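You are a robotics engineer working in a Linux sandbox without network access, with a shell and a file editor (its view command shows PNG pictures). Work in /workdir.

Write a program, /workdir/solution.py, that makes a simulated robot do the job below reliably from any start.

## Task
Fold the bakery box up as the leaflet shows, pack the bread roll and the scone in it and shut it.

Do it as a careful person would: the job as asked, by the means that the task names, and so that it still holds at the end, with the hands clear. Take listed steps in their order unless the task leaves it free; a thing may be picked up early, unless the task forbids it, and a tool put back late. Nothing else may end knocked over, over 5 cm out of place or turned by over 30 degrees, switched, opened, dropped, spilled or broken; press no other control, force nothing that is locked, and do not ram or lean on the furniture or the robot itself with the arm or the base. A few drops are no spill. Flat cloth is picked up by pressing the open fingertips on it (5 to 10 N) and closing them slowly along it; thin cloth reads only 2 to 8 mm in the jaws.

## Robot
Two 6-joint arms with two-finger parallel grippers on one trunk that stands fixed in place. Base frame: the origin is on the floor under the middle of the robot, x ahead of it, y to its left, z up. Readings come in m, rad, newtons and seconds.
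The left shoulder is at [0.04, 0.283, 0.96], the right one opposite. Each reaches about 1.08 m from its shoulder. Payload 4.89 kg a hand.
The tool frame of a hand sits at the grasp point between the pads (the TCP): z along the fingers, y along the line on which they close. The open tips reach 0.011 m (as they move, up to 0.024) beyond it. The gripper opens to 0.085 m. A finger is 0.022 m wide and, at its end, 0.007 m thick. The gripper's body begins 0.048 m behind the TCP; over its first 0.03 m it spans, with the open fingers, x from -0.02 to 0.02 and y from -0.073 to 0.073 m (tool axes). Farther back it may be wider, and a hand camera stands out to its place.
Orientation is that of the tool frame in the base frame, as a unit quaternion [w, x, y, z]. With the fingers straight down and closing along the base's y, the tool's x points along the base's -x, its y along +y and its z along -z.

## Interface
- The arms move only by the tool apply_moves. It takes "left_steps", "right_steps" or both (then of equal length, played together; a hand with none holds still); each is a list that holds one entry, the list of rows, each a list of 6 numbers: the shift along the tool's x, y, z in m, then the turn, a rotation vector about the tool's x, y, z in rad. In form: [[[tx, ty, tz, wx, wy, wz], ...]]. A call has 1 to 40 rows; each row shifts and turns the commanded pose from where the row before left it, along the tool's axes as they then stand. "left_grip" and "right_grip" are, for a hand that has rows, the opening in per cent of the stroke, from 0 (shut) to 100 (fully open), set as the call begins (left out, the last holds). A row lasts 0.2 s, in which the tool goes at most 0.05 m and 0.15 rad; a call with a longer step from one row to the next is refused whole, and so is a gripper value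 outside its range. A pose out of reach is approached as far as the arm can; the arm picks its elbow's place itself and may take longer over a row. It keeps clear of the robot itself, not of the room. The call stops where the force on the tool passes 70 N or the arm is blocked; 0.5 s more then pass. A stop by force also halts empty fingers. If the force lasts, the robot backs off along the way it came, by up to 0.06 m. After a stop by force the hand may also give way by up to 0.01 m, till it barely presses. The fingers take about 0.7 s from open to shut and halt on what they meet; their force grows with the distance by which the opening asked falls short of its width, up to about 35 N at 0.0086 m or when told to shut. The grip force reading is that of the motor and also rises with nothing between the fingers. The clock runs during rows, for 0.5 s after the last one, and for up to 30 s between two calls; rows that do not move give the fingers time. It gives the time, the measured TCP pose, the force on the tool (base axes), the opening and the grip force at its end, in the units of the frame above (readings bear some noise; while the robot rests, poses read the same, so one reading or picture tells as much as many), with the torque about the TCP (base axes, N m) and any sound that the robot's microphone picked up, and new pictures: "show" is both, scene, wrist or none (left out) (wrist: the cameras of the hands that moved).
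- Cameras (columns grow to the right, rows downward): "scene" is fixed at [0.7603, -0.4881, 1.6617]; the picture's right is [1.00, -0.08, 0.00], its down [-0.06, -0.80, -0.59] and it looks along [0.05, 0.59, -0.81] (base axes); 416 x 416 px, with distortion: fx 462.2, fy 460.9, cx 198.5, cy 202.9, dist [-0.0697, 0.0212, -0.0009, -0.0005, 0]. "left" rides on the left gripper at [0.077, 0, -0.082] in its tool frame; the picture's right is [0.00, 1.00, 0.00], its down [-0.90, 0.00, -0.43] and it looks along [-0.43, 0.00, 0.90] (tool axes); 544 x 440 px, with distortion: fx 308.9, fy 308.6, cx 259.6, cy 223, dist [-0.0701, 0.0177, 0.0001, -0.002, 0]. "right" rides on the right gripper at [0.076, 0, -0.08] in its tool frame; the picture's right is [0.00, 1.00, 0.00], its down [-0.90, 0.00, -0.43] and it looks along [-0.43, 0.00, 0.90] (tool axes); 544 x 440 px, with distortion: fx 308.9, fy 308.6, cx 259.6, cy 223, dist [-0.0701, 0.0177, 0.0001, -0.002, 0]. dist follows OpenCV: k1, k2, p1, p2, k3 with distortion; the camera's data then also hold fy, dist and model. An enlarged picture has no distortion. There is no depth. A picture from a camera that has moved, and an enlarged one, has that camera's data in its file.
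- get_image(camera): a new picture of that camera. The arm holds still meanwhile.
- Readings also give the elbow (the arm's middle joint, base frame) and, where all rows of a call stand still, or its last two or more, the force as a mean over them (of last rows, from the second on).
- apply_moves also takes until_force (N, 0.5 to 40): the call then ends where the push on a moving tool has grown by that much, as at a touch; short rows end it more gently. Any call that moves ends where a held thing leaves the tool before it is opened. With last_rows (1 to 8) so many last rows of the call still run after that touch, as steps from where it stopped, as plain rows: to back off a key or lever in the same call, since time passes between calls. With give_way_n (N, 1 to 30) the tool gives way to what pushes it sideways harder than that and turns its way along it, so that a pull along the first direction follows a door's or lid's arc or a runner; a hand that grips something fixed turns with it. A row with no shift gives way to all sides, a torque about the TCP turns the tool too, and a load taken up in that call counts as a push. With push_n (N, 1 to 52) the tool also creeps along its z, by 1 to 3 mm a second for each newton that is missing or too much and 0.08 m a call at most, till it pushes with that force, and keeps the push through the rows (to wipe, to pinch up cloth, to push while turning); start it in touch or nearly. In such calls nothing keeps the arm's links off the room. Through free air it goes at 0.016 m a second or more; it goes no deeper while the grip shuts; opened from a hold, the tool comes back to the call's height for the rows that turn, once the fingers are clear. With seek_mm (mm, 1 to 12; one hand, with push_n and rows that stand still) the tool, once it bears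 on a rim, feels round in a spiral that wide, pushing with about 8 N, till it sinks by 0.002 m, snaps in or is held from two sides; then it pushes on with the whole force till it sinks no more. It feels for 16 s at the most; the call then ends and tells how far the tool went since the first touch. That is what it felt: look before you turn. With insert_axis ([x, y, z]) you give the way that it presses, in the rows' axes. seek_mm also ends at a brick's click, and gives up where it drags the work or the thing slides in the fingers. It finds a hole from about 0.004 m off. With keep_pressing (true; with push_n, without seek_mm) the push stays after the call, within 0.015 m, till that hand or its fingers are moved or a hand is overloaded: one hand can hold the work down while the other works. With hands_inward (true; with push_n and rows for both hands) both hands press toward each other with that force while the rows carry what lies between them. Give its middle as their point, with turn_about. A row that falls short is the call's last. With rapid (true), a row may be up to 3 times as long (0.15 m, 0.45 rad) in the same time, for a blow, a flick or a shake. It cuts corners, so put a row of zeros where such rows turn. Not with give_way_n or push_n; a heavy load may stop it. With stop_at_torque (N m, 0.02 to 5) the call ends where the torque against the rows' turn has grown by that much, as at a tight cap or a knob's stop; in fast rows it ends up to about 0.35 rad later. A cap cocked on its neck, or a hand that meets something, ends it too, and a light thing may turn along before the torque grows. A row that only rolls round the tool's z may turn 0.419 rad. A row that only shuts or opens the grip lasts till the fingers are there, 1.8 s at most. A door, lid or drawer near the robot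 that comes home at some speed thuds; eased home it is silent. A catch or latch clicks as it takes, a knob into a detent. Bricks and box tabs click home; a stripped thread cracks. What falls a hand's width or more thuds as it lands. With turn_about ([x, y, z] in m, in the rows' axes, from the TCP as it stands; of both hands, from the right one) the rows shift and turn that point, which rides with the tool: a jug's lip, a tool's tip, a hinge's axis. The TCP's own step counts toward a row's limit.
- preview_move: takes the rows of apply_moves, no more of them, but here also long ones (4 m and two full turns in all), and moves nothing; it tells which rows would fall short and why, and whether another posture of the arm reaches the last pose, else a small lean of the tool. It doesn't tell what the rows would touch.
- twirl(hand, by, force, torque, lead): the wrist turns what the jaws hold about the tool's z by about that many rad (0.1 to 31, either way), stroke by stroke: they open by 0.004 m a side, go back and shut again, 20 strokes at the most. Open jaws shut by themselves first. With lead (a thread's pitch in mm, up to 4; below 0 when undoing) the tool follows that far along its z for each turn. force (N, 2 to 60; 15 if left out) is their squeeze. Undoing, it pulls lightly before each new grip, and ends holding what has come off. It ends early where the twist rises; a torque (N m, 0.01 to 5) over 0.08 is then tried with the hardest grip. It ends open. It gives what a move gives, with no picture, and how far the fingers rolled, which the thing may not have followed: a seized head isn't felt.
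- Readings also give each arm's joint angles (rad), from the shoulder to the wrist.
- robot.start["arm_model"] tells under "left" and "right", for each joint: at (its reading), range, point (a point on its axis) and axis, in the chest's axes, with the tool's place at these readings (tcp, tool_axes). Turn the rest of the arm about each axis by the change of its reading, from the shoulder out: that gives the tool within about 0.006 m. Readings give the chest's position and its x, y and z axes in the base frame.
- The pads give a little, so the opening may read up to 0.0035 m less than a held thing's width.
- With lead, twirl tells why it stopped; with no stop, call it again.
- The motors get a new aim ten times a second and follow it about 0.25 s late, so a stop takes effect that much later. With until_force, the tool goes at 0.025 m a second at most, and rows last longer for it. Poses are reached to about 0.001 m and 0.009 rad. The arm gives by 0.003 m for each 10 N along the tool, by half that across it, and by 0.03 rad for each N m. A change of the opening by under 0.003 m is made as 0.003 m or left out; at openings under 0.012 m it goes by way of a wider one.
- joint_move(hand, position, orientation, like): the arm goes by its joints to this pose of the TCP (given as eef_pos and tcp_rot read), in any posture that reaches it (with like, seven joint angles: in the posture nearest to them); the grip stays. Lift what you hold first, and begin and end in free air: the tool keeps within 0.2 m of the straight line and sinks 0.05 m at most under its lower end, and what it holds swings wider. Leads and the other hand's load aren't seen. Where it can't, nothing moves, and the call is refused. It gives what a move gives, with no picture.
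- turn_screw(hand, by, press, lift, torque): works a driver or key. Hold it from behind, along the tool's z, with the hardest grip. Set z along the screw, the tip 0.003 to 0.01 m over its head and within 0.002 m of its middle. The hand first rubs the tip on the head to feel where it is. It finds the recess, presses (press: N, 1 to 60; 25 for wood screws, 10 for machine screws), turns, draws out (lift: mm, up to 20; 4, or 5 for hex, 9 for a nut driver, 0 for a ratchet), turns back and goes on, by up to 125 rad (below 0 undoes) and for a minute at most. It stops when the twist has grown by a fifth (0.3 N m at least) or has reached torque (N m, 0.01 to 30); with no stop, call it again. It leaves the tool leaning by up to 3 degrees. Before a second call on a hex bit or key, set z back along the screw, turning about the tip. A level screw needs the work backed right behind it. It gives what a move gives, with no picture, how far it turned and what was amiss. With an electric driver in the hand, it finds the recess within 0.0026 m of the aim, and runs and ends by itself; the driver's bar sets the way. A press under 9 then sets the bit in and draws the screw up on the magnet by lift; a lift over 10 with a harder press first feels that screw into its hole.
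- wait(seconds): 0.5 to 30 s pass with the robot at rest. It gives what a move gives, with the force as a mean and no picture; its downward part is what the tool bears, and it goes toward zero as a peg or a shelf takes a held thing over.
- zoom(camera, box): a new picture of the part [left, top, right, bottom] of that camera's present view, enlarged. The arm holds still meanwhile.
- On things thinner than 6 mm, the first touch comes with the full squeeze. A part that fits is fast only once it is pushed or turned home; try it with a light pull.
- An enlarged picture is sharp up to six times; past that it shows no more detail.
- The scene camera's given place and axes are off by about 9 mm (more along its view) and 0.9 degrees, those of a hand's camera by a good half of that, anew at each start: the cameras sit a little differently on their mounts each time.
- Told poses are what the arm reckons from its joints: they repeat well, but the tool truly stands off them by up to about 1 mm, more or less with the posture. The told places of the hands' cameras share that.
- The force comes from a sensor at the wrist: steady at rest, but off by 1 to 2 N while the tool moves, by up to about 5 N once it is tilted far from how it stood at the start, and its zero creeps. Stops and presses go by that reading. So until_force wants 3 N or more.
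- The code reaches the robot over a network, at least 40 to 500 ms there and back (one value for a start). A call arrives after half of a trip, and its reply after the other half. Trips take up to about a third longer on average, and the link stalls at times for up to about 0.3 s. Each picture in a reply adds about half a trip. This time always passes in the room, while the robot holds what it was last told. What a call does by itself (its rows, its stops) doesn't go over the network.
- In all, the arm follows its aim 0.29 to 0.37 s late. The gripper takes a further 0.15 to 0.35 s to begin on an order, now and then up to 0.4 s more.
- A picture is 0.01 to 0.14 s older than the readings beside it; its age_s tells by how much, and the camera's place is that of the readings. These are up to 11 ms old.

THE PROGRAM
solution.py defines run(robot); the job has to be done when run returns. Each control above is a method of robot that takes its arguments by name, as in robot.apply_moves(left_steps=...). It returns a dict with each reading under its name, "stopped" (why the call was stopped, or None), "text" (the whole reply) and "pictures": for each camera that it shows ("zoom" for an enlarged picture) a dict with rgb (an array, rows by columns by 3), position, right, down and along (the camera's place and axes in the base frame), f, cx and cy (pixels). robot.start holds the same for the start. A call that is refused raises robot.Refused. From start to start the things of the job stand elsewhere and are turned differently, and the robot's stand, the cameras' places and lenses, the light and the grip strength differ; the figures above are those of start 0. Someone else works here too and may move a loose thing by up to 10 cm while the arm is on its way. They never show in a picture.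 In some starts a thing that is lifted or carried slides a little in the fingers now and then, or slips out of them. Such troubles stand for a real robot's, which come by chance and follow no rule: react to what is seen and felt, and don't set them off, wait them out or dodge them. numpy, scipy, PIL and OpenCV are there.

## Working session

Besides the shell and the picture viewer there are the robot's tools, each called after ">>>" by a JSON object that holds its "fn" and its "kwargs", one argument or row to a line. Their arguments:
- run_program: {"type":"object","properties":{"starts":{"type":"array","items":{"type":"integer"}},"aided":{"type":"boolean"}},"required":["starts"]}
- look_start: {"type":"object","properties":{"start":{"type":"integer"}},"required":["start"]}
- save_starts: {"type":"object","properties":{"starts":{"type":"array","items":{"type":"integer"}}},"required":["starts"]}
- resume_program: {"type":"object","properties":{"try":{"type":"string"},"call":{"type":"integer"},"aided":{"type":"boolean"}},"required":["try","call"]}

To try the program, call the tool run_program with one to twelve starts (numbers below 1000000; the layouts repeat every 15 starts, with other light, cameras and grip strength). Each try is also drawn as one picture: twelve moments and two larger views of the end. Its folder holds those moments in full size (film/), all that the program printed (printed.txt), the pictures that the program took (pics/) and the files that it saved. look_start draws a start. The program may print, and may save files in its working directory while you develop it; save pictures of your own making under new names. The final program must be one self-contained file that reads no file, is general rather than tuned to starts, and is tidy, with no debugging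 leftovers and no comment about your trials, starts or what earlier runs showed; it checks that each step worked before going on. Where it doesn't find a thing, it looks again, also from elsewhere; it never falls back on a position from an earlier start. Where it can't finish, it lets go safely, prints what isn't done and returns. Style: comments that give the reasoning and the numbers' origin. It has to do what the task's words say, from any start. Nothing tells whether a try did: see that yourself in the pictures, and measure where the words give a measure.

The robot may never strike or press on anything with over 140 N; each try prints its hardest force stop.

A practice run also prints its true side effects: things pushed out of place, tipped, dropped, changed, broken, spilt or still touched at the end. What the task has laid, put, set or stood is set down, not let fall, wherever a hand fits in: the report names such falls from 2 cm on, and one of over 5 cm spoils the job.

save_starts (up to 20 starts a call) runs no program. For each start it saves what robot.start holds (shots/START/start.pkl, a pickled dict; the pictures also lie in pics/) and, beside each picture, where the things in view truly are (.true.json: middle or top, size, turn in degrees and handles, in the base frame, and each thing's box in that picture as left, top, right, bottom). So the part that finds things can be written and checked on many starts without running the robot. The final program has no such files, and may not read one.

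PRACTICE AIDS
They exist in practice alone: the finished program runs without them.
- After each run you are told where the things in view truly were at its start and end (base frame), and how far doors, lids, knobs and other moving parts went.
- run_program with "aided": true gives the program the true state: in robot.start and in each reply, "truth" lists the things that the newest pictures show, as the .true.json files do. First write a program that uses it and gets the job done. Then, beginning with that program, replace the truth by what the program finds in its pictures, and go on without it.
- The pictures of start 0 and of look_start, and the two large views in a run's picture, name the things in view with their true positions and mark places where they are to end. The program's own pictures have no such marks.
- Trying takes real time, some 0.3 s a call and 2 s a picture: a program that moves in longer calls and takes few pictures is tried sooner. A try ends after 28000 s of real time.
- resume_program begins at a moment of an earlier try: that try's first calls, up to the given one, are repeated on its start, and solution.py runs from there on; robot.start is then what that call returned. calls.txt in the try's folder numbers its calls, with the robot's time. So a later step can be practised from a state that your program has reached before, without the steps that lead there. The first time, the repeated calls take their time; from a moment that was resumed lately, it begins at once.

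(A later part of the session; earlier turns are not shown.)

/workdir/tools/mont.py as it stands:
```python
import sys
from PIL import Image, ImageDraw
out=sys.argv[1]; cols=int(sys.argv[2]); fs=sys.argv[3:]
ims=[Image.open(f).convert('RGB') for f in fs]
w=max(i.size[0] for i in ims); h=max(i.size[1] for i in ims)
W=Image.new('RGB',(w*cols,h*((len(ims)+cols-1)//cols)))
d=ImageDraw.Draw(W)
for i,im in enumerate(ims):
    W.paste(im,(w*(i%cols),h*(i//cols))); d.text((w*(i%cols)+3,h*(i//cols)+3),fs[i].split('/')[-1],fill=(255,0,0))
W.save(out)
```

```bash
cd /workdir && sed -n 274,570p src/e_job.py
```

```text
        self.pastries = [place + error * Z for place in self.pastries]
        self.table_felt = True

    def lies_at(self, place, along, across):
        """Whether the flat blank's ends would lie within `along` and `across` the
        edge of where they do at `place`, which is given in the edge's frame."""
        ends = np.array([-190 * X, 190 * X])
        return np.all(np.abs(carry(inv(self.edge @ place) @ self.box, ends) - ends)[:, :2] < (along, across))

    def bring_to(self, place, along, across):
        for _ in range(6):
            if self.lies_at(place, along, across):
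                return
            goal = self.edge @ place
            self.check(self.drag(blend(self.box, goal, 75 / max(75, gap(self.box, goal)[1]))))
        raise Trouble('the box does not slide to where it is wanted')

    def set_up(self):
        if self.stand is None:
            # The hand whose shoulder lies more in front of the box leads.
            self.lead = LEFT if yaw_of(self.edge) < -105 else RIGHT
            place, _ = self.choose_place(body_reach, [self.lead], [(OVERHANG, 0)])
            spot = carry(self.edge, place[:3, 3])
            # The blank stays well on the table till the cameras can be trusted.
            self.bring_to(shift(place, y=40), 35, 30)
            self.calibrate()
            self.stand = pose((carry(inv(self.edge), spot)[0], OVERHANG, 0))
        self.bring_to(self.folding_place(), 15, 4)

    def folding_place(self):
        """Rocking the blank turns it by 2 degrees and draws it 2 mm toward the robot."""
        return shift(self.stand, y=-2) if self.angles else self.stand @ flat_pose(0, 0, 0, -2 * self.lead)

    def at_edge(self):
        return self.stand is not None and self.lies_at(self.folding_place(), 30, 10.5)

    # -------------------------------------------------------- folding the body

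    def swing(self, hand, kind, start, end, others=lambda angle: {}):
        steps = np.linspace(start, end, 2 + int(abs(end - start) / 7))
        self.hands.go(hand, *[push(hand, kind, angle, others(angle)) for angle in steps], step=10, rest=2)

    def press(self, hand, where, depth, opening, height=110):
        """Bring the tips over where(hand, 0) and press them down by `depth`."""
        if self.hands.aim(-hand)[2, 3] > 170:  # it has just had a look
            self.park(-hand)
        self.hands.reach(hand, where(hand, 20), height, grip=opening)
        self.hands.go(hand, where(hand, 5), where(hand, -depth), step=6, rest=1)

    def back_wall(self):
        """The back wall lies on the table, out of a finger's reach. One hand rocks
        the blank over the edge, the other goes in behind the wall and keeps it up
        while the floor is laid down again."""
        hands, holder, hand = self.hands, self.lead, -self.lead
        entry = push(hand, 'back', 0, rock=45, clear=20)
        self.press(holder, clamp, 5, 62)
        hands.reach(hand, shift(entry, hand * 90), 0, grip=0)
        hands.go(holder, *[clamp(holder, -5, rock) for rock in np.linspace(0, 45, 12)], step=4, rest=2)
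        hands.go(hand, entry, push(hand, 'back', 0, rock=45, clear=9), step=20, rest=2)
        rocks = np.linspace(45, 0, 13)
        hands.together({holder: [clamp(holder, rock / 15 - 8, rock) for rock in rocks],
                        hand: [push(hand, 'back', 70 * (1 - rock / 45), rock=rock) for rock in rocks]}, rest=2)
        # The clamp is in the wall's way from 85 degrees on. A first set lets the
        # wall stand while the holder changes to a flatter hold.
        self.swing(hand, 'back', 70, 82)
        hands.wait(5)
        self.swing(hand, 'back', 82, 55)
        hands.go(hand, push(hand, 'back', 45, clear=14))
        hands.go(holder, clamp(holder, 30))
        self.press(holder, low_pin, 9, 68, 0)
        self.swing(hand, 'back', 55, 155)
        hands.wait(12)
        self.swing(hand, 'back', 155, 80)
        self.angles.update({'back': 83, 'lid': -16, ('back ear', LEFT): -7, ('back ear', RIGHT): -7})
        hands.go(hand, shift(hands.aim(hand), hand * 100, 10, 40))
        hands.go(holder, low_pin(holder, 15))
        self.check(holder, 'back', 'lid')

    def front_wall(self):
        """The front wall overhangs the table, so a finger gets under it."""
        hands, hand = self.hands, self.lead
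        start = push(hand, 'front', 0)
        hands.reach(hand, shift(start, hand * 60, -32, 110), 110, grip=0)
        self.press(-hand, side_pin, 9, 50)
        hands.go(hand, shift(start, 0, -32, 60), shift(start, 0, -32, -28), shift(start, 0, -5, -28))
        hands.go(hand, start, step=8, rest=2)
        self.swing(hand, 'front', 0, 150)
        hands.wait(12)
        self.swing(hand, 'front', 150, 70)
        self.angles.update({'front': 85, ('front ear', LEFT): -7, ('front ear', RIGHT): -7})
        hands.go(hand, shift(hands.aim(hand), 0, -15, 60), shift(hands.aim(hand), hand * 80, -15, 80))
        self.check(-hand, 'front')

    def hold_side(self, hand):
        self.press(hand, straddle, 9, 30)

    def ease_front(self, hand):
        """A push on an ear tips its wall inward by some 7 degrees, and past square the ear
        catches in the floor's slot. Drawn out to 72 degrees, the front wall stays at 77."""
        self.hands.reach(hand, behind_front(hand, -34), 110, grip=0)
        self.hands.go(hand, behind_front(hand, -53), behind_front(hand, -42), step=5)
        self.angles['front'] = 77

    def ear(self, hand, kind):
        hands, wall = self.hands, kind.split()[0]

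        def walls(angle):
            # The finger takes the ear along a rising path, to keep it off the floor.
            return {wall: np.interp(angle, (0, 70), (self.angles[wall], min(self.angles[wall], 74)))}

        hands.reach(hand, beside_ear(hand, kind, walls(0), True), 120, grip=0)
        hands.go(hand, beside_ear(hand, kind, walls(0), False), push(hand, kind, 0, walls(0)), step=15)
        self.swing(hand, kind, 0, 152, walls)
        hands.wait(5)
        self.swing(hand, kind, 152, 65, walls)
        self.angles[kind, hand] = 88
        hands.go(hand, back_off(hands.aim(hand), 70))

    def straighten(self, hand, kind):
        """Bending the ears lets the walls sag outward. A wall under 84 degrees
        holds its ears so high that a side can't roll over them."""
        hands, start = self.hands, min(self.angles[kind], 82) - 20
        x, y, z = {'front': (20, -30, 50), 'back': (110, 10, 30)}[kind]
        away = shift(push(hand, kind, start), hand * x, y, z)
        hands.reach(hand, away, 120, grip=0)
        hands.go(hand, push(hand, kind, start))
        self.swing(hand, kind, start, 95)
        hands.wait(3)
        self.swing(hand, kind, 95, start)
        self.angles[kind] = 85
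        hands.go(hand, away, shift(away, hand * 190 - away[0, 3], -away[1, 3], 40))  # round the lid's wing

    def raise_side(self, hand):
        """Lift the side by its overhanging corner, push it up against the ears
        and roll the inner wall over them."""
        # The finger, 22 mm wide, has to pass the table's edge and still reach under the corner, at y = -46.
        hands, edge = self.hands, -carry(inv(self.edge) @ self.box, hand * 200 * X)[1]
        y = np.clip(edge - 17, -47, -43)
        hands.reach(hand, shift(beside_side(hand, y - 7), z=42), 110, grip=0)
        if not hands.go(hand, beside_side(hand, y - 7), step=5, until=6):
            raise Trouble("a finger meets the table's edge")
        hands.go(hand, beside_side(hand, y), under_side(hand, 0, y, 30, 8), step=6, turn=4, rest=1)
        lift = [(10, y, 30, 8), (20, y, 33, 8), (28, -40, 38, 6), (37, -20, 43, 3)]
        hands.go(hand, *[under_side(hand, *key) for key in lift], behind_side(hand, 45, 0, 28, 45, 0), step=10, rest=1)
        hands.go(hand, behind_side(hand, 50, 0, 28, 45, 48), grip=48, step=8, rest=2)
        over = [(60, 0, 32, 45), (75, 0, 36, 45), (90, 0, 38, 45), (90, 15, 38, 45), (90, 30, 36, 45),
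                (90, 45, 34, 45), (90, 60, 32, 45), (90, 75, 30, 45), (90, 90, 29, 45), (90, 100, 31, 40),
                (90, 110, 35, 35), (90, 122, 42, 25)]
        hands.go(hand, *[behind_side(hand, *key, 48) for key in over], step=8, rest=2)

    def catch_side(self, hand):
        """A side that didn't lock stands half up. The outer finger pushes it
        upright before the inner one rolls it over the ears again."""
        hands, (around, opening) = self.hands, around_side(hand, 75, 40)
        hands.reach(hand, cupping(hand, 165, 40), 120, grip=85)
        hands.go(hand, cupping(hand, 135, 16), cupping(hand, 105, 22), around, step=8, rest=1)
        hands.grip(hand, opening)  # only now, or the outer finger would shove the box
        for roll, outward in ((95, 38), (110, 33), (122, 25)):
            self.pinch(hand, roll, outward)

    def pinch(self, hand, roll, outward, lift=0):
        around, opening = around_side(hand, roll, outward)
        self.hands.go(hand, shift(around, z=lift), grip=opening, step=4, turn=3, rest=3)

    def close_side(self, hand):
        """Pinch the double wall shut; True if it closes to its full 6.3 mm. From 163 degrees on
        the tab scrapes over the floor, and a pad that dragged the wall down would wedge it.
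        So the inner pad rises meanwhile, and where the tab stalls it lets go and begins anew."""
        for roll, outward in ((135, 20), (145, 12), (155, 4)):
            self.pinch(hand, roll, outward)
        for _ in range(4):
            self.pinch(hand, 161, 0)
            self.pinch(hand, 174, 6, 3)
            self.pinch(hand, 180, 0, 3)
            self.hands.grip(hand, 3)
            if self.hands.opening(hand) < 8:
                return True
        return False

    def lock_side(self, hand, clicks):
        """Close the double wall and press its top down on the ears. Friction alone would keep it
        up for a while, so only a click, beyond the `clicks` so far, tells that the tab is in its slot."""
        hands = self.hands
        closed = self.close_side(hand)
        if closed and hands.clicks == clicks:  # the pads wipe the inner wall down
            hands.go(hand, shift(around_side(hand, 180, 0)[0], z=-8), grip=7, step=2, rest=2)
            hands.grip(hand, 3)
        hands.grip(hand, min(85, hands.opening(hand) + 24))
        hands.rise(hand, 105)
        if closed and hands.clicks == clicks:
            self.press(hand, on_top, 5, 0, 0)
            if hands.clicks == clicks:
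                hands.go(hand, on_top(hand, -8), rest=3)
            hands.rise(hand, 105)
        self.closings[hand] += closed
        if hands.clicks > clicks or self.closings[hand] > 2:  # pressed home three times, it has no click left
            self.clicked.add(hand)
        # A side that is left loose springs back half way.
        self.angles.update(side_angles(hand, 90, 180) if closed else side_angles(hand, 52, 110))

    def fold_ears(self, hand):
        self.hold_side(-hand)
        if self.bent('front', 81):
            self.ease_front(hand)
        for kind in ('back ear', 'front ear'):
            if self.angles[kind, hand] < 72:
                self.ear(hand, kind)
        self.hands.rise(-hand, 110)
        self.check(hand, *UPRIGHT, *EARS)

    def fold_side(self, hand):
        clicks = self.hands.clicks
        self.clicked.discard(hand)
        self.hold_side(-hand)
        if not self.locked(-hand):
            for wall in UPRIGHT:
                self.straighten(hand, wall)
        if self.bent(('outer', hand), 20):
            self.catch_side(hand)
        else:
            self.raise_side(hand)
        self.lock_side(hand, clicks)
        self.hands.rise(-hand, 110)
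        self.check(hand, *UPRIGHT, *side_angles(hand, 0, 0))

    def bent(self, crease, angle):
        return self.angles.get(crease, 0) > angle

    def locked(self, side):
        return side in self.clicked and self.bent(('outer', side), 78)

    # ------------------------------------------------------------------ packing

    def pastries_in(self, view, place, reach):
        """The pastries that a view shows round a place, nearest first; all in the box's frame."""
        found = [carry(inv(self.box), spot) for spot in find_pastries(view, carry(self.box, place), reach)]
        return sorted(found, key=lambda spot: np.linalg.norm(spot - place))

    def free_spot(self):
        """The first place in the box that leaves room for a pastry and the inner finger."""
        def shortfall(spot):
            x, y, turn = spot
            finger = (x, y) - np.sign(x) * 33 * rot(Z, turn)[:2, 0]
            return max([0] + [need - np.linalg.norm(other[:2] - point)
                              for other in self.packed for point, need in (((x, y), 54), (finger, 35))])

        spot = min(SPOTS, key=shortfall)
        if shortfall(spot) < 5:  # the other pastry slides aside by so much
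            return spot
        # It has slipped into the middle, and has to be moved first.
        self.pastries.append(carry(self.box, self.packed.pop()))
        return SPOTS[0]

    def grasp_angles(self, hand, place, others):
        """The turn and lean to take a pastry with: as upright as the arm's reach
        allows, and with the gripper clear of the card and the other pastry."""
        card = rim(np.eye(4), self.angles)
        # Obstacles, how far the gripper reaches out at their height, and the room that it needs from there.
        obstacles = [(card, 44, 12), (card[card[:, 2] > 70], 70, 25), (np.reshape(others, (-1, 3)), 46, 52)]

        def cost(choice):
            turn, forward = choice
            jaws = np.linspace(-1, 1, 9)[:, None] * rot(Z, turn)[:2, 0]
            crowded = sum(room - cdist(place[:2] + out * jaws, points[:, :2]).min(initial=room)
                          for points, out, room in obstacles)
            return (sum(self.strain(hand, self.box @ holding(place, z, *choice)) for z in (10, 90))
                    + forward / 30 + abs(turn) / 300 + crowded / 8)

        return min(((turn, forward) for turn in range(-90, 91, 15) for forward in (0, 8, 16, 24, 32)), key=cost)

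    def pick(self, hand):
        """Take the first of the loose pastries by its sides; False if it isn't in the fingers."""
        hands, place = self.hands, carry(inv(self.box), self.pastries[0])
        height = 225 if np.linalg.norm(place - 80 * Y) < 220 else 140  # over the open lid, if that is near
        view = self.look(hand, self.pastries.pop(0), height + 75, (0, 50, -50, 100, -100, 150, -150),
                         (0, 12, 25), height)
        found = [spot for spot in self.pastries_in(view, place, 140)
                 if all(np.linalg.norm((spot - other)[:2]) > 30 for other in self.packed)]
        if not found:
            return False
        place = found[0]
        self.pastries.insert(0, carry(self.box, place))
        turn, forward = self.grasp_angles(hand, place, found[1:] + self.packed)
        over = partial(holding, place, turn=turn, forward=forward)
        hands.reach(hand, over(85), height, grip=78)
        if not self.pastries_in(self.picture(hand), place, 14):  # it has been moved meanwhile
            return False
        # The open tips feel for the board or the table, except where the knuckles would meet the walls.
        lowest = SET_HEIGHT if np.all(np.abs(place[:2]) < (160, 130)) else 3
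        touched = self.feel_down(hand, over(52, opening=78), 52 - lowest)
        support = 0 if touched is None else touched[2, 3] - over(0, opening=78)[2, 3]
        if support > 22:  # a finger has come down on the pastry
            return False
        hands.go(hand, over(max(support + GRIP_HEIGHT, lowest)), step=10)
        # The roll is 57 mm across and the scone 52. A squeeze of 5 mm holds them, one of 9 mm
        # spoils them. The jaws move by 3 mm at the least, and only the roll resists the first two steps.
        hands.grip(hand, 60)
```

```bash
cd /workdir && cat src/c_vision.py
```

```text
# ----------------------------------------------------------------------- seeing

CAMERA = pose((77, 0, -82), axes((-0.43, 0, 0.9), Y))  # a hand's camera in its tool frame, as specified


def eye(target, distance, heading, slant):
    """Tool pose whose camera sees `target` from `distance`, along a line that is
    `slant` off the vertical toward `heading`. The fingers hide the lower third
    of the picture, so the target is put 8 degrees above its middle."""
    sight = rot(Z, heading) @ rot(Y, -slant) @ -Z
    return pose(target - distance * sight, rot(Z, heading) @ rot(Y, -slant - 8) @ axes(-Z, Y)) @ inv(CAMERA)


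class View:
    """A picture from a hand's camera. Colours are taken as logs of ratios, so
    that the light's strength drops out and its cast only shifts them. In
    `warm` (red/blue) card and floor lie about 0.45 below the table's wood; in
    `red` (red/green) a baked crust lies above everything else."""

    def __init__(self, picture, opening, mount):
        self.told = pose(np.array(picture['position']) * 1000, axes(picture['along'], np.array(picture['right'])))
        self.mount = mount
        self.K = np.array([[picture['f'], 0, picture['cx']], [0, picture['fy'], picture['cy']], [0, 0, 1]])
        self.dist = np.array(picture['dist'], float)
        r, g, b = cv2.split(np.log(cv2.GaussianBlur(picture['rgb'].astype(np.float32), (0, 0), 0.7) + 4))
        self.warm, self.red, self.light = r - b, r - g, (r + g + b) / 3
        self.tone = cv2.merge([self.light, self.warm])
        fingers, end = np.zeros(r.shape, np.uint8), tip_length(opening)
        for side in (-1, 1):
            inner, outer = side * opening / 2, side * (opening / 2 + 13)
            for part in ([(x, y, z) for x in (-11, 11) for y in (inner, outer) for z in (end, end - 40)],
                         [(x, y, end - z) for x in (-20, 20) for y, z in ((inner, 38), (outer, 34), (inner / 2, 62),
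                                                                          (side * 70, 48), (side * 70, 62))]):
                corners = self.pixels(carry(inv(CAMERA @ mount), part))
                cv2.fillConvexPoly(fingers, cv2.convexHull(corners.astype(np.int32)), 1)
        fingers[-10:] = 1  # the palm
        # The mount's error shifts the fingers by up to 25 pixels, but they are far darker than the rest.
        away = cv2.distanceTransform(1 - fingers, cv2.DIST_L2, 3)
        dark = (away < 28) & (self.light < np.percentile(self.light, 75) - 0.9)
        self.seen = cv2.erode(np.float32((away > 5) & ~dark), np.ones((7, 7)), borderValue=0)
        warm = self.warm[(self.seen > 0) & (self.light > 3.5)]
        self.wood = np.median(warm[warm > np.percentile(warm, 93) - 0.2])

    @property
    def camera(self):
        return self.told @ self.mount

    def pixels(self, points):
        """Pixels of points given in the camera's frame."""
        x, y = np.moveaxis(np.clip(points[..., :2] / np.maximum(points[..., 2:], 1), -1.6, 1.6), -1, 0)
        k1, k2, p1, p2, k3 = self.dist
        r2 = x * x + y * y
        gain = 1 + r2 * (k1 + r2 * (k2 + r2 * k3))
        x, y = x * gain + 2 * p1 * x * y + p2 * (r2 + 2 * x * x), y * gain + p1 * (r2 + 2 * y * y) + 2 * p2 * x * y
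        return np.stack([self.K[0, 0] * x + self.K[0, 2], self.K[1, 1] * y + self.K[1, 2]], -1)

    def project(self, points):
        return self.pixels(carry(inv(self.camera), points))

    def on_level(self, points, z):
        """Where points appear to lie on the level z."""
        origin = self.camera[:3, 3]
        return origin + (points - origin) * (z - origin[2]) / (points[..., 2:] - origin[2])

    def is_card(self):
        """+1 where it's paler than wood, -1 on wood, 0 where nothing is seen."""
        return np.clip((self.wood - 0.22 - self.warm) / 0.1, -1, 1) * self.seen


def sample(image, pixels):
    values = cv2.remap(image, np.float32(pixels).reshape(len(pixels), -1, 2), None, cv2.INTER_LINEAR)
    return values.reshape(pixels.shape[:-1] + image.shape[2:])


def level_grid(centre, half, cell):
    """Points of a level square, as rows of rising y and columns of rising x."""
    steps = np.arange(-round(half / cell), round(half / cell) + 1) * cell
    x, y = np.meshgrid(steps, steps)
    return np.stack([x, y, 0 * x], -1) + centre


def search_card(views, angles, guess, reach, turns):
    """Coarse search, within `reach` of the pose `guess` and for these turns of
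    it, for card just inside the box's silhouette and wood just outside it.
    Returns a score (1 for a whole silhouette) and the pose."""
    cell, half = 4, 320
    centre, place = guess[:3, 3], folded(angles)
    maps = [sample(view.is_card(), view.project(level_grid(centre, half + reach, cell))) for view in views]
    best = (-1, guess)
    for turn in turns:
        box, score = guess @ pose(R=rot(Z, turn)), 0
        for view, seen in zip(views, maps):
            mask = np.zeros((2 * half // cell + 1,) * 2, np.float32)
            for name, outline in OUTLINE.items():
                corners = view.on_level(carry(box @ place[name], outline), centre[2]) - centre
                cv2.fillPoly(mask, [np.int32((corners[:, :2] + half) / cell * 8)], 1, shift=3)
            band = mask - cv2.GaussianBlur(mask, (0, 0), 12 / cell)
            score = score + cv2.matchTemplate(seen, band / np.abs(band).sum(), cv2.TM_CCORR) / len(views)
        _, peak, _, at = cv2.minMaxLoc(score)
        if peak > best[0]:
            best = (peak, shift(box, *(np.array(at) - round(reach / cell)) * cell))
    return best


def rim_points(spacing=5):
    """Per panel: points along its outline, the outline's direction there, and
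    whether they lie on the crease that it hangs by."""
    points = {}
    for name, outline in OUTLINE.items():
        rows = []
        for a, b in zip(outline, np.roll(outline, -1, 0)):
            count = int(np.linalg.norm(b - a) / spacing)
            rows += [(a + (b - a) * (k + 0.5) / count, unit(b - a)) for k in range(count)]
        spots, along = np.array(rows).transpose(1, 0, 2)
        parent, point, axis, _ = PANELS[name]
        on_crease = np.linalg.norm(np.cross(spots - point, axis), axis=1) < 0.1 if parent else np.zeros(len(spots), bool)
        points[name] = spots, along, on_crease
    return points


RIM = rim_points()


def rim(box, angles, ahead=0):
    place = folded(angles)
    return np.concatenate([carry(box @ place[name], spots + ahead * along) for name, (spots, along, _) in RIM.items()])


def panel_map():
    """The flat blank as a picture of panel numbers, a pixel to the mm, with its origin at (260, 260)."""
    numbers = np.zeros((520, 520), np.uint8)
    for number, outline in enumerate(OUTLINE.values(), 1):
        cv2.fillPoly(numbers, [np.int32((outline[:, :2] + 260) * 8)], number, shift=3)
    return numbers


PANEL_MAP = panel_map()


def contour(view, box, angles):
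    """The rim points at which the view has card in front of something farther
    off, or a sharp crease: their numbers, their pixels, the edge's normals in
    the picture, and their weights, which add up to the length drawn."""
    points, ahead, origin = rim(box, angles), rim(box, angles, 1), view.camera[:3, 3]
    across = np.cross(points - origin, ahead - points)
    across *= 2.5 / np.linalg.norm(across, axis=1, keepdims=True)
    rays = np.stack([points, points - across, points + across]) - origin
    first = np.full(rays.shape[:2], np.inf)
    for number, place in enumerate(folded(angles).values(), 1):
        flat = inv(box @ place)
        start, ways = carry(flat, origin), rays @ flat[:3, :3].T
        shares = np.clip(-start[2] / (ways[..., 2] + 1e-9), 0, 9)
        x, y = np.moveaxis(np.int32(np.clip(start[:2] + shares[..., None] * ways[..., :2] + 260.5, 0, 519)), -1, 0)
        first = np.where((PANEL_MAP[y, x] == number) & (shares > 0), np.minimum(first, shares), first)
    beyond = (first - 1) * np.linalg.norm(rays[0], axis=1)
    pixels = view.project(points)
    normals = (view.project(ahead) - pixels)[:, ::-1] * (1, -1)
    length = np.linalg.norm(normals, axis=1)
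    crease = np.concatenate([on_crease & (angles.get(name, 0) > 35) for name, (_, _, on_crease) in RIM.items()])
    # An edge that points at the camera says nothing.
    index = np.flatnonzero((beyond[0] > -3) & (crease | (beyond[1:].max(0) > 10)) & (length > 0.25 * length.mean())
                           & (sample(view.seen, pixels) > 0.99))
    pixels = pixels[index]
    weights = 1 / np.exp(-cdist(pixels, pixels, 'sqeuclidean') / 24).sum(1)
    return index, pixels, normals[index] / length[index, None], weights


def contrast(view, pixels, normals, offsets):
    """The change of lightness and warmth between successive offsets along the normals."""
    probes = pixels[..., None, :] + np.asarray(offsets)[:, None] * normals[:, None]
    return np.linalg.norm(np.diff(sample(view.tone, probes), axis=-2), axis=-1)


def evidence(view, pixels, normals, weights):
    """Points for the contour where the picture has an edge (0.1 is grain, 0.25 a
    clear edge), less points where it has none."""
    strength = np.clip((contrast(view, pixels, normals, (-2, 0, 2)).sum(-1) - 0.1) / 0.15, 0, 1)
    return ((strength - 0.4) * sample(view.seen, pixels)) @ weights


def find_steps(view, pixels, normals, span):
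    """Along each normal, how far off the edge lies, and whether there is one."""
    offsets = np.arange(-span - 2, span + 2.1, 0.5)
    change = contrast(view, pixels, normals, offsets)
    offsets = offsets[1:] - 0.25
    change *= sample(view.seen, pixels[:, None] + offsets[:, None] * normals[:, None]) > 0.99
    step = cv2.blur(change, (5, 1)) * 5
    best = (np.sqrt(step) * (1 - 0.3 * (offsets / span) ** 2) * (np.abs(offsets) < span)).argmax(1)
    weight = change ** 2 * (np.abs(offsets - offsets[best, None]) < 2.1) + 1e-12
    return weight @ offsets / weight.sum(1), step[np.arange(len(best)), best] > 0.13


WIDE_SPANS = (16, 9, 5, 3, 2)  # pixels searched round after round, from a start that may be 15 mm off


def fit(views, model, scales, spans=WIDE_SPANS[2:]):
    """Adjust the parameters of `model`, which gives (box pose, crease angles)
    and may set the cameras' mounts, till the contour lies on the pictures'
    edges. The parameters start at 0 and are expected within about `scales`."""
    x = np.zeros(len(scales))
    for span in spans:
        matches = []
        for view in views:
            index, pixels, normals, _ = contour(view, *model(x))
            if len(index):
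                offsets, found = find_steps(view, pixels, normals, span)
                matches.append((view, index[found], normals[found], (pixels + offsets[:, None] * normals)[found]))

        def misses(x):
            points = rim(*model(x))
            off = [((view.project(points[index]) - edge) * normals).sum(1) for view, index, normals, edge in matches]
            # Points that were matched with some other edge are to count little.
            return np.concatenate([x / scales] + [miss / (1 + (4 * miss / span) ** 2) ** 0.4 for miss in off])

        x = least_squares(misses, x, x_scale=scales, max_nfev=10).x
    return model(x)


def support(view, box, angles):
    index, *edges = contour(view, box, angles)
    return evidence(view, *edges) if len(index) else 0


def borne_out(view, box, angles):
    """The share of the contour that the picture bears out."""
    return support(view, box, angles) / max(contour(view, box, angles)[3].sum(), 50) + 0.4


def likely_poses(view, box, angles):
    """Starts for a fit: `box` itself, and the three poses within 30 mm and 9 degrees that suit
    the picture best. One start is too few, for a wall's top, its foot and the table's edge
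    run side by side and are easily taken for each other."""
    index, _, normals, weights = contour(view, box, angles)
    if len(index) < 20:
        return [box]
    points, moves = rim(np.eye(4), angles)[index], level_grid(0, 30, 3).reshape(-1, 3)
    turned = [box @ pose(R=rot(Z, turn)) for turn in np.arange(-9, 9.1, 1.5)]
    scores = np.array([evidence(view, view.project(carry(T, points) + moves[:, None]), normals, weights)
                       for T in turned])
    poses = [box]
    for _ in range(3):
        turn, move = np.unravel_index(scores.argmax(), scores.shape)
        poses.append(shift(turned[turn], *moves[move]))
        scores[:, np.linalg.norm(moves - moves[move], axis=1) < 5] = -np.inf
    return poses


def read_box(view, box, angles, moved, fixed):
    """The box's pose and crease angles, from a view and what they are expected to be, and the
    share of the contour that is then borne out. The creases in `moved` may stand at any angle,
    those in `fixed` at no other, and the rest within some degrees."""
    expected, angles = angles, dict(angles)
    free = [name for name in PANELS if name in angles and name not in fixed]

    def model(x):
        return box @ flat_pose(x[0], x[1], 0, x[2]), {**angles, **{
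            name: angles[name] + turn for name, turn in zip(free, x[3:])}}

    for _ in range(2):
        for name in [name for name in free if name in moved]:
            angles[name] = max(np.r_[angles[name], -30:120:2.5], key=lambda angle: support(
                view, box, {**angles, name: angle}) - min(abs(angle - expected[name]), 30) / 15)
        box, angles = fit([view], model, np.array([5, 5, 2] + [3] * len(free)))
    return box, angles, borne_out(view, box, angles)


def find_edge(view, centre):
    """The table's edge that faces the robot, near `centre` on its top, as a
    pose with X along it to the right and Y into the table; None if too little
    of it shows. The camera has to be over the table, lest it see the apron."""
    grid = level_grid(centre, 450, 3)
    pixels = view.project(grid)
    seen = cv2.erode(sample(view.seen, pixels), np.ones((7, 7))) > 0.99
    card = sample(view.is_card(), pixels)
    slope = np.stack(np.gradient(cv2.GaussianBlur(-card, (0, 0), 1))[::-1], -1)
    steep = seen & (np.linalg.norm(slope, axis=2) > 0.2)
    points, wood, slope = (grid[steep] - centre)[:, :2], (grid[card < -0.5] - centre)[:, :2], slope[steep]
    best, bounds = (0, 0, 0), np.arange(-450, 60, 6)
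    for angle in np.arange(-75, 75):  # each step onto wood votes for the lines through it
        normal = rot(Z, angle)[:2, 0]
        votes = np.histogram(points @ normal, bounds, weights=slope @ normal)[0]
        # The blank's far side is such a step too, but it has wood in the 12 to 90 mm before it.
        before = np.convolve(np.histogram(wood @ normal, bounds)[0], np.arange(16) > 2)[:len(votes)]
        votes[before > 300] = 0
        best = max(best, (votes.max(), angle, bounds[votes.argmax()] + 3))
    if best[0] < 10:  # a full step gives a vote to each cell, so this is an edge of 30 mm
        return None
    edge = pose(centre, rot(Z, best[1] - 90)) @ pose(best[2] * Y)
    along = np.arange(-450, 450, 4.0)
    for span in (8, 3):
        line = carry(edge, along[:, None] * X)
        pixels = view.project(line)
        across = view.project(line + edge[:3, 1]) - pixels
        scale = np.linalg.norm(across, axis=1)
        offsets, found = find_steps(view, pixels, across / scale[:, None], span)
        if found.sum() < 30:
            return None
        offsets = (offsets / scale)[found]
        line_fit = least_squares(lambda p: p[0] + p[1] * along[found] / 300 - offsets, [0, 0], loss='cauchy')
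        edge = edge @ flat_pose(0, line_fit.x[0], 0, line_fit.x[1] / 300 / DEG)
    return edge if np.sum(np.abs(line_fit.fun) < 1.5) >= 30 else None


def table_ends(views, edge):
    """How far the wood is seen to reach to the left and right along the edge."""
    along = np.arange(-1200, 1200, 10.0)
    strip = carry(edge, np.stack(np.broadcast_arrays(along[:, None], np.arange(20, 200, 10.0), 0), -1))
    wood = np.max([(sample(view.is_card(), view.project(strip)) < -0.5).mean(1) for view in views], 0)
    reached = np.r_[0, along[wood > 0.5]]
    return reached.min(), reached.max()


def find_pastries(view, centre, reach):
    """The round patches of crust within `reach` of `centre`, best first, as they appear on
    that point's level. The pastries are 50 to 60 mm across, and at least 0.06 redder than
    what lies round them. A little of the lightness is added, since the wood's grain is red
    only where it is dark."""
    cell, crust = 2, view.red + 0.08 * view.light
    grid = level_grid(centre, reach + 44, cell)
    pixels = view.project(grid)
    seen = sample(view.seen, pixels)
    colour = seen * sample(crust, pixels)
    x, y, _ = np.moveaxis(level_grid(0, 44, cell), -1, 0)
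    radius, hour = np.hypot(x, y), np.arctan2(y, x) // (30 * DEG) % 12

    def mean(patch, least):
        patch = np.float32(patch) / patch.sum()
        part = cv2.filter2D(seen, -1, patch, borderType=cv2.BORDER_CONSTANT)
        return np.where(part > least, cv2.filter2D(colour, -1, patch) / np.maximum(part, least), -9)

    middle = mean(radius <= 22, 0.9)
    ring = np.array([mean((abs(radius - 35.5) < 5) & (hour == k), 0.5) for k in range(12)])
    # A streak of grain goes on at two opposite sides, a corner of bare table over a third of
    # the ring. The other pastry covers a quarter of it at the most.
    around = np.maximum((ring[:6] + ring[6:]).max(0) / 2, np.sort(ring, 0)[-4])
    wood = np.median(crust[view.is_card() < -0.5])
    score = (middle - around) * (middle > wood + 0.03) * (np.median(ring, 0) > -1)
    score[np.linalg.norm(grid - centre, axis=2) > reach] = 0
    found = []
    while score.max() > 0.04:
        near = np.linalg.norm(grid - grid[np.unravel_index(score.argmax(), score.shape)], axis=2)
        found.append(grid[(near < 12) & (score > 0.85 * score.max())].mean(0))
        score[near < 42] = 0
    return found
```

```bash
cd /workdir && ls runs/070_start207 runs/070_start207/pics | tail -40; cat runs/070_start207/printed.txt; tail -40 runs/070_start207/calls.txt | cut -c1-220
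```

```text
080_right.json
080_right.png
093_right.json
093_right.png
127_right.json
127_right.png
148_left.json
148_left.png
182_right.json
182_right.png
211_left.json
211_left.png
259_left.json
259_left.png
288_right.json
288_right.png
300_right.json
300_right.png
304_right.json
304_right.png
307_right.json
307_right.png
344_right.json
344_right.png
348_right.json
348_right.png
351_right.json
351_right.png
383_right.json
383_right.png
403_left.json
403_left.png
423_right.json
423_right.png
444_right.json
444_right.png
469_right.json
469_right.png
473_right.json
473_right.png
Trouble at "shut the lid": the box slips
The box is folded, packed and shut.
381 837.8 s apply_moves
382 839.1 s apply_moves
383 843.0 s apply_moves
384 847.5 s wait
385 849.4 s apply_moves
386 850.5 s apply_moves
387 852.4 s apply_moves
388 853.7 s apply_moves
389 857.3 s apply_moves
390 858.4 s apply_moves
391 863.1 s apply_moves
392 865.0 s apply_moves
393 865.1 s get_image
394 874.6 s apply_moves
395 878.2 s apply_moves
396 879.6 s apply_moves
397 881.9 s apply_moves
398 883.1 s apply_moves
399 884.8 s apply_moves
400 886.1 s apply_moves
401 887.4 s apply_moves
402 888.4 s apply_moves
403 889.5 s apply_moves
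404 891.0 s apply_moves
405 895.6 s apply_moves
406 897.9 s apply_moves
407 899.5 s apply_moves
408 900.6 s apply_moves
409 902.9 s apply_moves
410 904.6 s apply_moves
411 905.9 s apply_moves
412 906.7 s apply_moves
413 910.4 s apply_moves
414 911.3 s apply_moves
415 915.0 s apply_moves
416 916.9 s apply_moves
417 916.9 s get_image
418 933.8 s apply_moves
419 935.7 s apply_moves
420 935.7 s get_image
```

```bash
cd /workdir && python3 tools/mont.py /tmp/m207.png 3 runs/070_start207/pics/444_right.png runs/070_start207/pics/469_right.png runs/070_start207/pics/473_right.png; cat dev/restate.py; cat /tmp/u5.py; cat src/d_poses.py | sed -n 150,222p
```

```text
"""Rebuild a final-build try's state from its pictures: python3 dev/restate.py RUN/START"""
import sys,glob,json,pickle
exec(''.join(open('/workdir/src/'+f).read() for f in ('a_geometry.py','b_robot.py','c_vision.py','d_poses.py','e_job.py')))
np.set_printoptions(precision=2,suppress=True,linewidth=200)
def short(k): return {'front':'F','back':'B'}.get(k,k) if isinstance(k,str) else 'lr'[k[1]>0]+{'front ear':'fe','back ear':'be','outer':'o','top':'t','inner':'i','wing':'w'}[k[0]]
def fp(T): return '(%.1f %.1f y%.1f)'%(*T[:2,3],yaw_of(T))
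def fa(a): return ' '.join('%s%.0f'%(short(k),v) for k,v in a.items() if k in('lid','flap') or k[0]=='wing')
class R:
    def __init__(s,n): s.start=pickle.load(open(f'/workdir/shots/{n}/start.pkl','rb'))
def make(run,n):
    d=f'/workdir/runs/{run}_start{n}'; J=Job(R(n))
    def V(name,op=85):
        f=f'{d}/pics/{name}.png'; c=json.load(open(f.replace('.png','.json'))); c['rgb']=cv2.imread(f)[:,:,::-1].copy()
        v=View(c,op,J.mounts[LEFT if 'left' in name else RIGHT]); v.rgb=c['rgb']; return v
    return J,V,d
def calibrate(J,V,names,guess):
    it=iter(names); J.look_at_box=lambda *a,**k:V(next(it)); J.hands.frame=guess; J.edge_view=V(names[0]); J.calibrate()
    print('calib',fp(J.box),[(m[:3,3].round(1)) for m in J.mounts.values()])
def closed_body():
    a={'front':89.5,'back':89.5,**dict.fromkeys(EARS,89.5)}
    for h in NAME: a.update(side_angles(h,89.5,180))
    return a
exec(open('/workdir/dev/restate.py').read())
ALL=[]; J,V,d=make('058',166)
calibrate(J,V,['046_left','050_left','054_left','060_right','064_right','068_right'],flat_pose(612,10,740,-90))
J.edge=flat_pose(550,0,740,-90)
J.clicked={LEFT,RIGHT}; J.angles={**closed_body(),'lid':-16}; J.hands.frame=flat_pose(628,0,740,-90)
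for name,moved,upd in (('342_right',(),{}),('386_right',(),{}),('406_left',('lid',('wing',RIGHT)),{('wing',RIGHT):95,'lid':-11}),('426_right',('lid',('wing',LEFT)),{('wing',LEFT):95,'lid':-11}),('448_right',('lid','flap'),dict(flap=58,lid=-8)),
   ('473_right',('lid','flap'),dict(lid=90,flap=90)),('476_right',('lid','flap'),dict(lid=90,flap=90)),('495_right',('lid','flap'),dict(lid=10,flap=50)),('499_right',('lid','flap'),dict(lid=10,flap=50))):
    J.angles.update(upd); v=V(name); ok=J.locate(v,moved); print(name,ok,fp(J.box),fa(J.angles),'q%.2f'%borne_out(v,J.box,J.angles))
    if name in('448_right','476_right'):
        J.packed=[np.array([-28,14,20.]),np.array([25,14,20.])]; J.table_felt=True; J.lead=RIGHT; J.stand=pose((0,22,0)); J.berth=inv(J.edge)@J.box
        st=dict({k:v for k,v in J.__dict__.items() if k not in('hands','edge_view','look_at_box')},H=dict(frame=J.box,clicks=2),arms={h:a.__dict__ for h,a in J.hands.arm.items()},truth={},n=394)
        ALL.append(pickle.loads(pickle.dumps(dict(t={'448_right':976.1,'476_right':1076.5}[name],state=st)))); pickle.dump(ALL,open(d+'/states.pkl','wb'))


def astride_flap(hand, lid, flap):
    """The fingers, 6 mm apart, either side of the flap, from its far end."""
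    panel = folded({**LID_UP, 'lid': lid, 'flap': flap})['flap']
    return tip(carry(panel, (hand * 25, FLAP_Y + 16, 0)), axes(-panel[:3, 1], hand * X), 6)


RIM_OPENING = 30  # two tips apart keep the box from turning


def on_rim(hand, height, overlap=7):
    """The tips on the front half of a side wall's top, reaching `overlap` over its outer edge; the
    wing comes down 8 mm inside that. Leaning out by 21 degrees keeps the gripper out of the flap's
    way. With more lean, tips that slide would wedge the box aside, whose friction angle is 24."""
    return tip((hand * 81.45, -20, CARD + WALL + height), tilted(hand, 21, camera=X), RIM_OPENING, (overlap - 11) * X)


def before_flap(hand, lid):
    """The side of the shut fingers against the far edge of the flap, at its usual 55 degrees.
    That angle is hard to see from above, so the tips reach 26 mm further down."""
    edge = carry(folded({**LID_UP, 'lid': lid, 'flap': 55})['flap'], (hand * 20, FLAP_Y + 48, 0))
    return tip(edge - (0, 13, 26), tilted(hand, camera=X))


TUCK_OPENING = 46  # so wide that the back finger stays off the lid while the front one bends the flap


def tucking(hand, forward):
    """Axes of the hand that shuts the lid, and the sign of its front finger."""
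    R = tilted(hand, 0, forward, X)
    return R, -np.sign(R[1, 1])


def wiping(hand, y, z):
    R, front = tucking(hand, 0)
    return tip((hand * 20, y, z), R, TUCK_OPENING, front * (TUCK_OPENING / 2 + 3.5) * Y)


def on_flap(hand, lid, flap):
    """The front finger on the flap's outer face, 27 mm from its crease. Once the
    flap is bent past square, this lean puts the back finger on the lid."""
    R, front = tucking(hand, max(-4, lid - 59))
    panel = folded({**LID_UP, 'lid': lid, 'flap': flap})['flap']
    return touch(panel, (hand * 20, FLAP_Y + 27), R, TUCK_OPENING, fingers=(front,))


def on_lid(hand, lid, inset, forward):
    """The back finger on the lid, `inset` from the flap's crease."""
    R, front = tucking(hand, forward)
    spot = carry(folded({**LID_UP, 'lid': lid})['lid'], (hand * 20, FLAP_Y - inset, -CARD / 2))
    return tip(spot, R, TUCK_OPENING, -front * TUCK_OPENING / 2 * Y)


def body_reach(lead):
    """The poses that ask most of the arms while the body is folded."""
    poses = [(-lead, shift(push(-lead, 'back', 0, rock=45, clear=20), -lead * 90)), (lead, clamp(lead, -5, 45)),
             (lead, shift(push(lead, 'front', 0), 0, -32, -28))]
    for hand in NAME:
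        poses += [(hand, shift(beside_ear(hand, kind, UPRIGHT, True), z=60)) for kind in ('back ear', 'front ear')]
        poses += [(hand, beside_side(hand, -52)), (hand, under_side(hand, 0, -44, 30, 8))]
    return poses + [(-lead, shift(push(-lead, 'front', 62), -lead * 20, -30, 50))]


def lid_reach(packer, lead):
    """The same while one hand packs the box and the hand `lead` shuts it."""
    poses = [(-lead, astride_lid(-lead, 155, 35, 25)), (lead, astride_lid(lead, 155, 35, 0)),
             (lead, astride_flap(lead, -30, 112)), (lead, wiping(lead, 102, 200)),
             (packer, holding(SPOTS[0], 200, 0))]
    for hand in NAME:
        poses += [(hand, shift(push(hand, 'wing', 0, LID_UP, clear=14), hand * 40)),
                  (hand, back_off(push(hand, 'wing', 70, LID_UP), 70))]
    return poses
```

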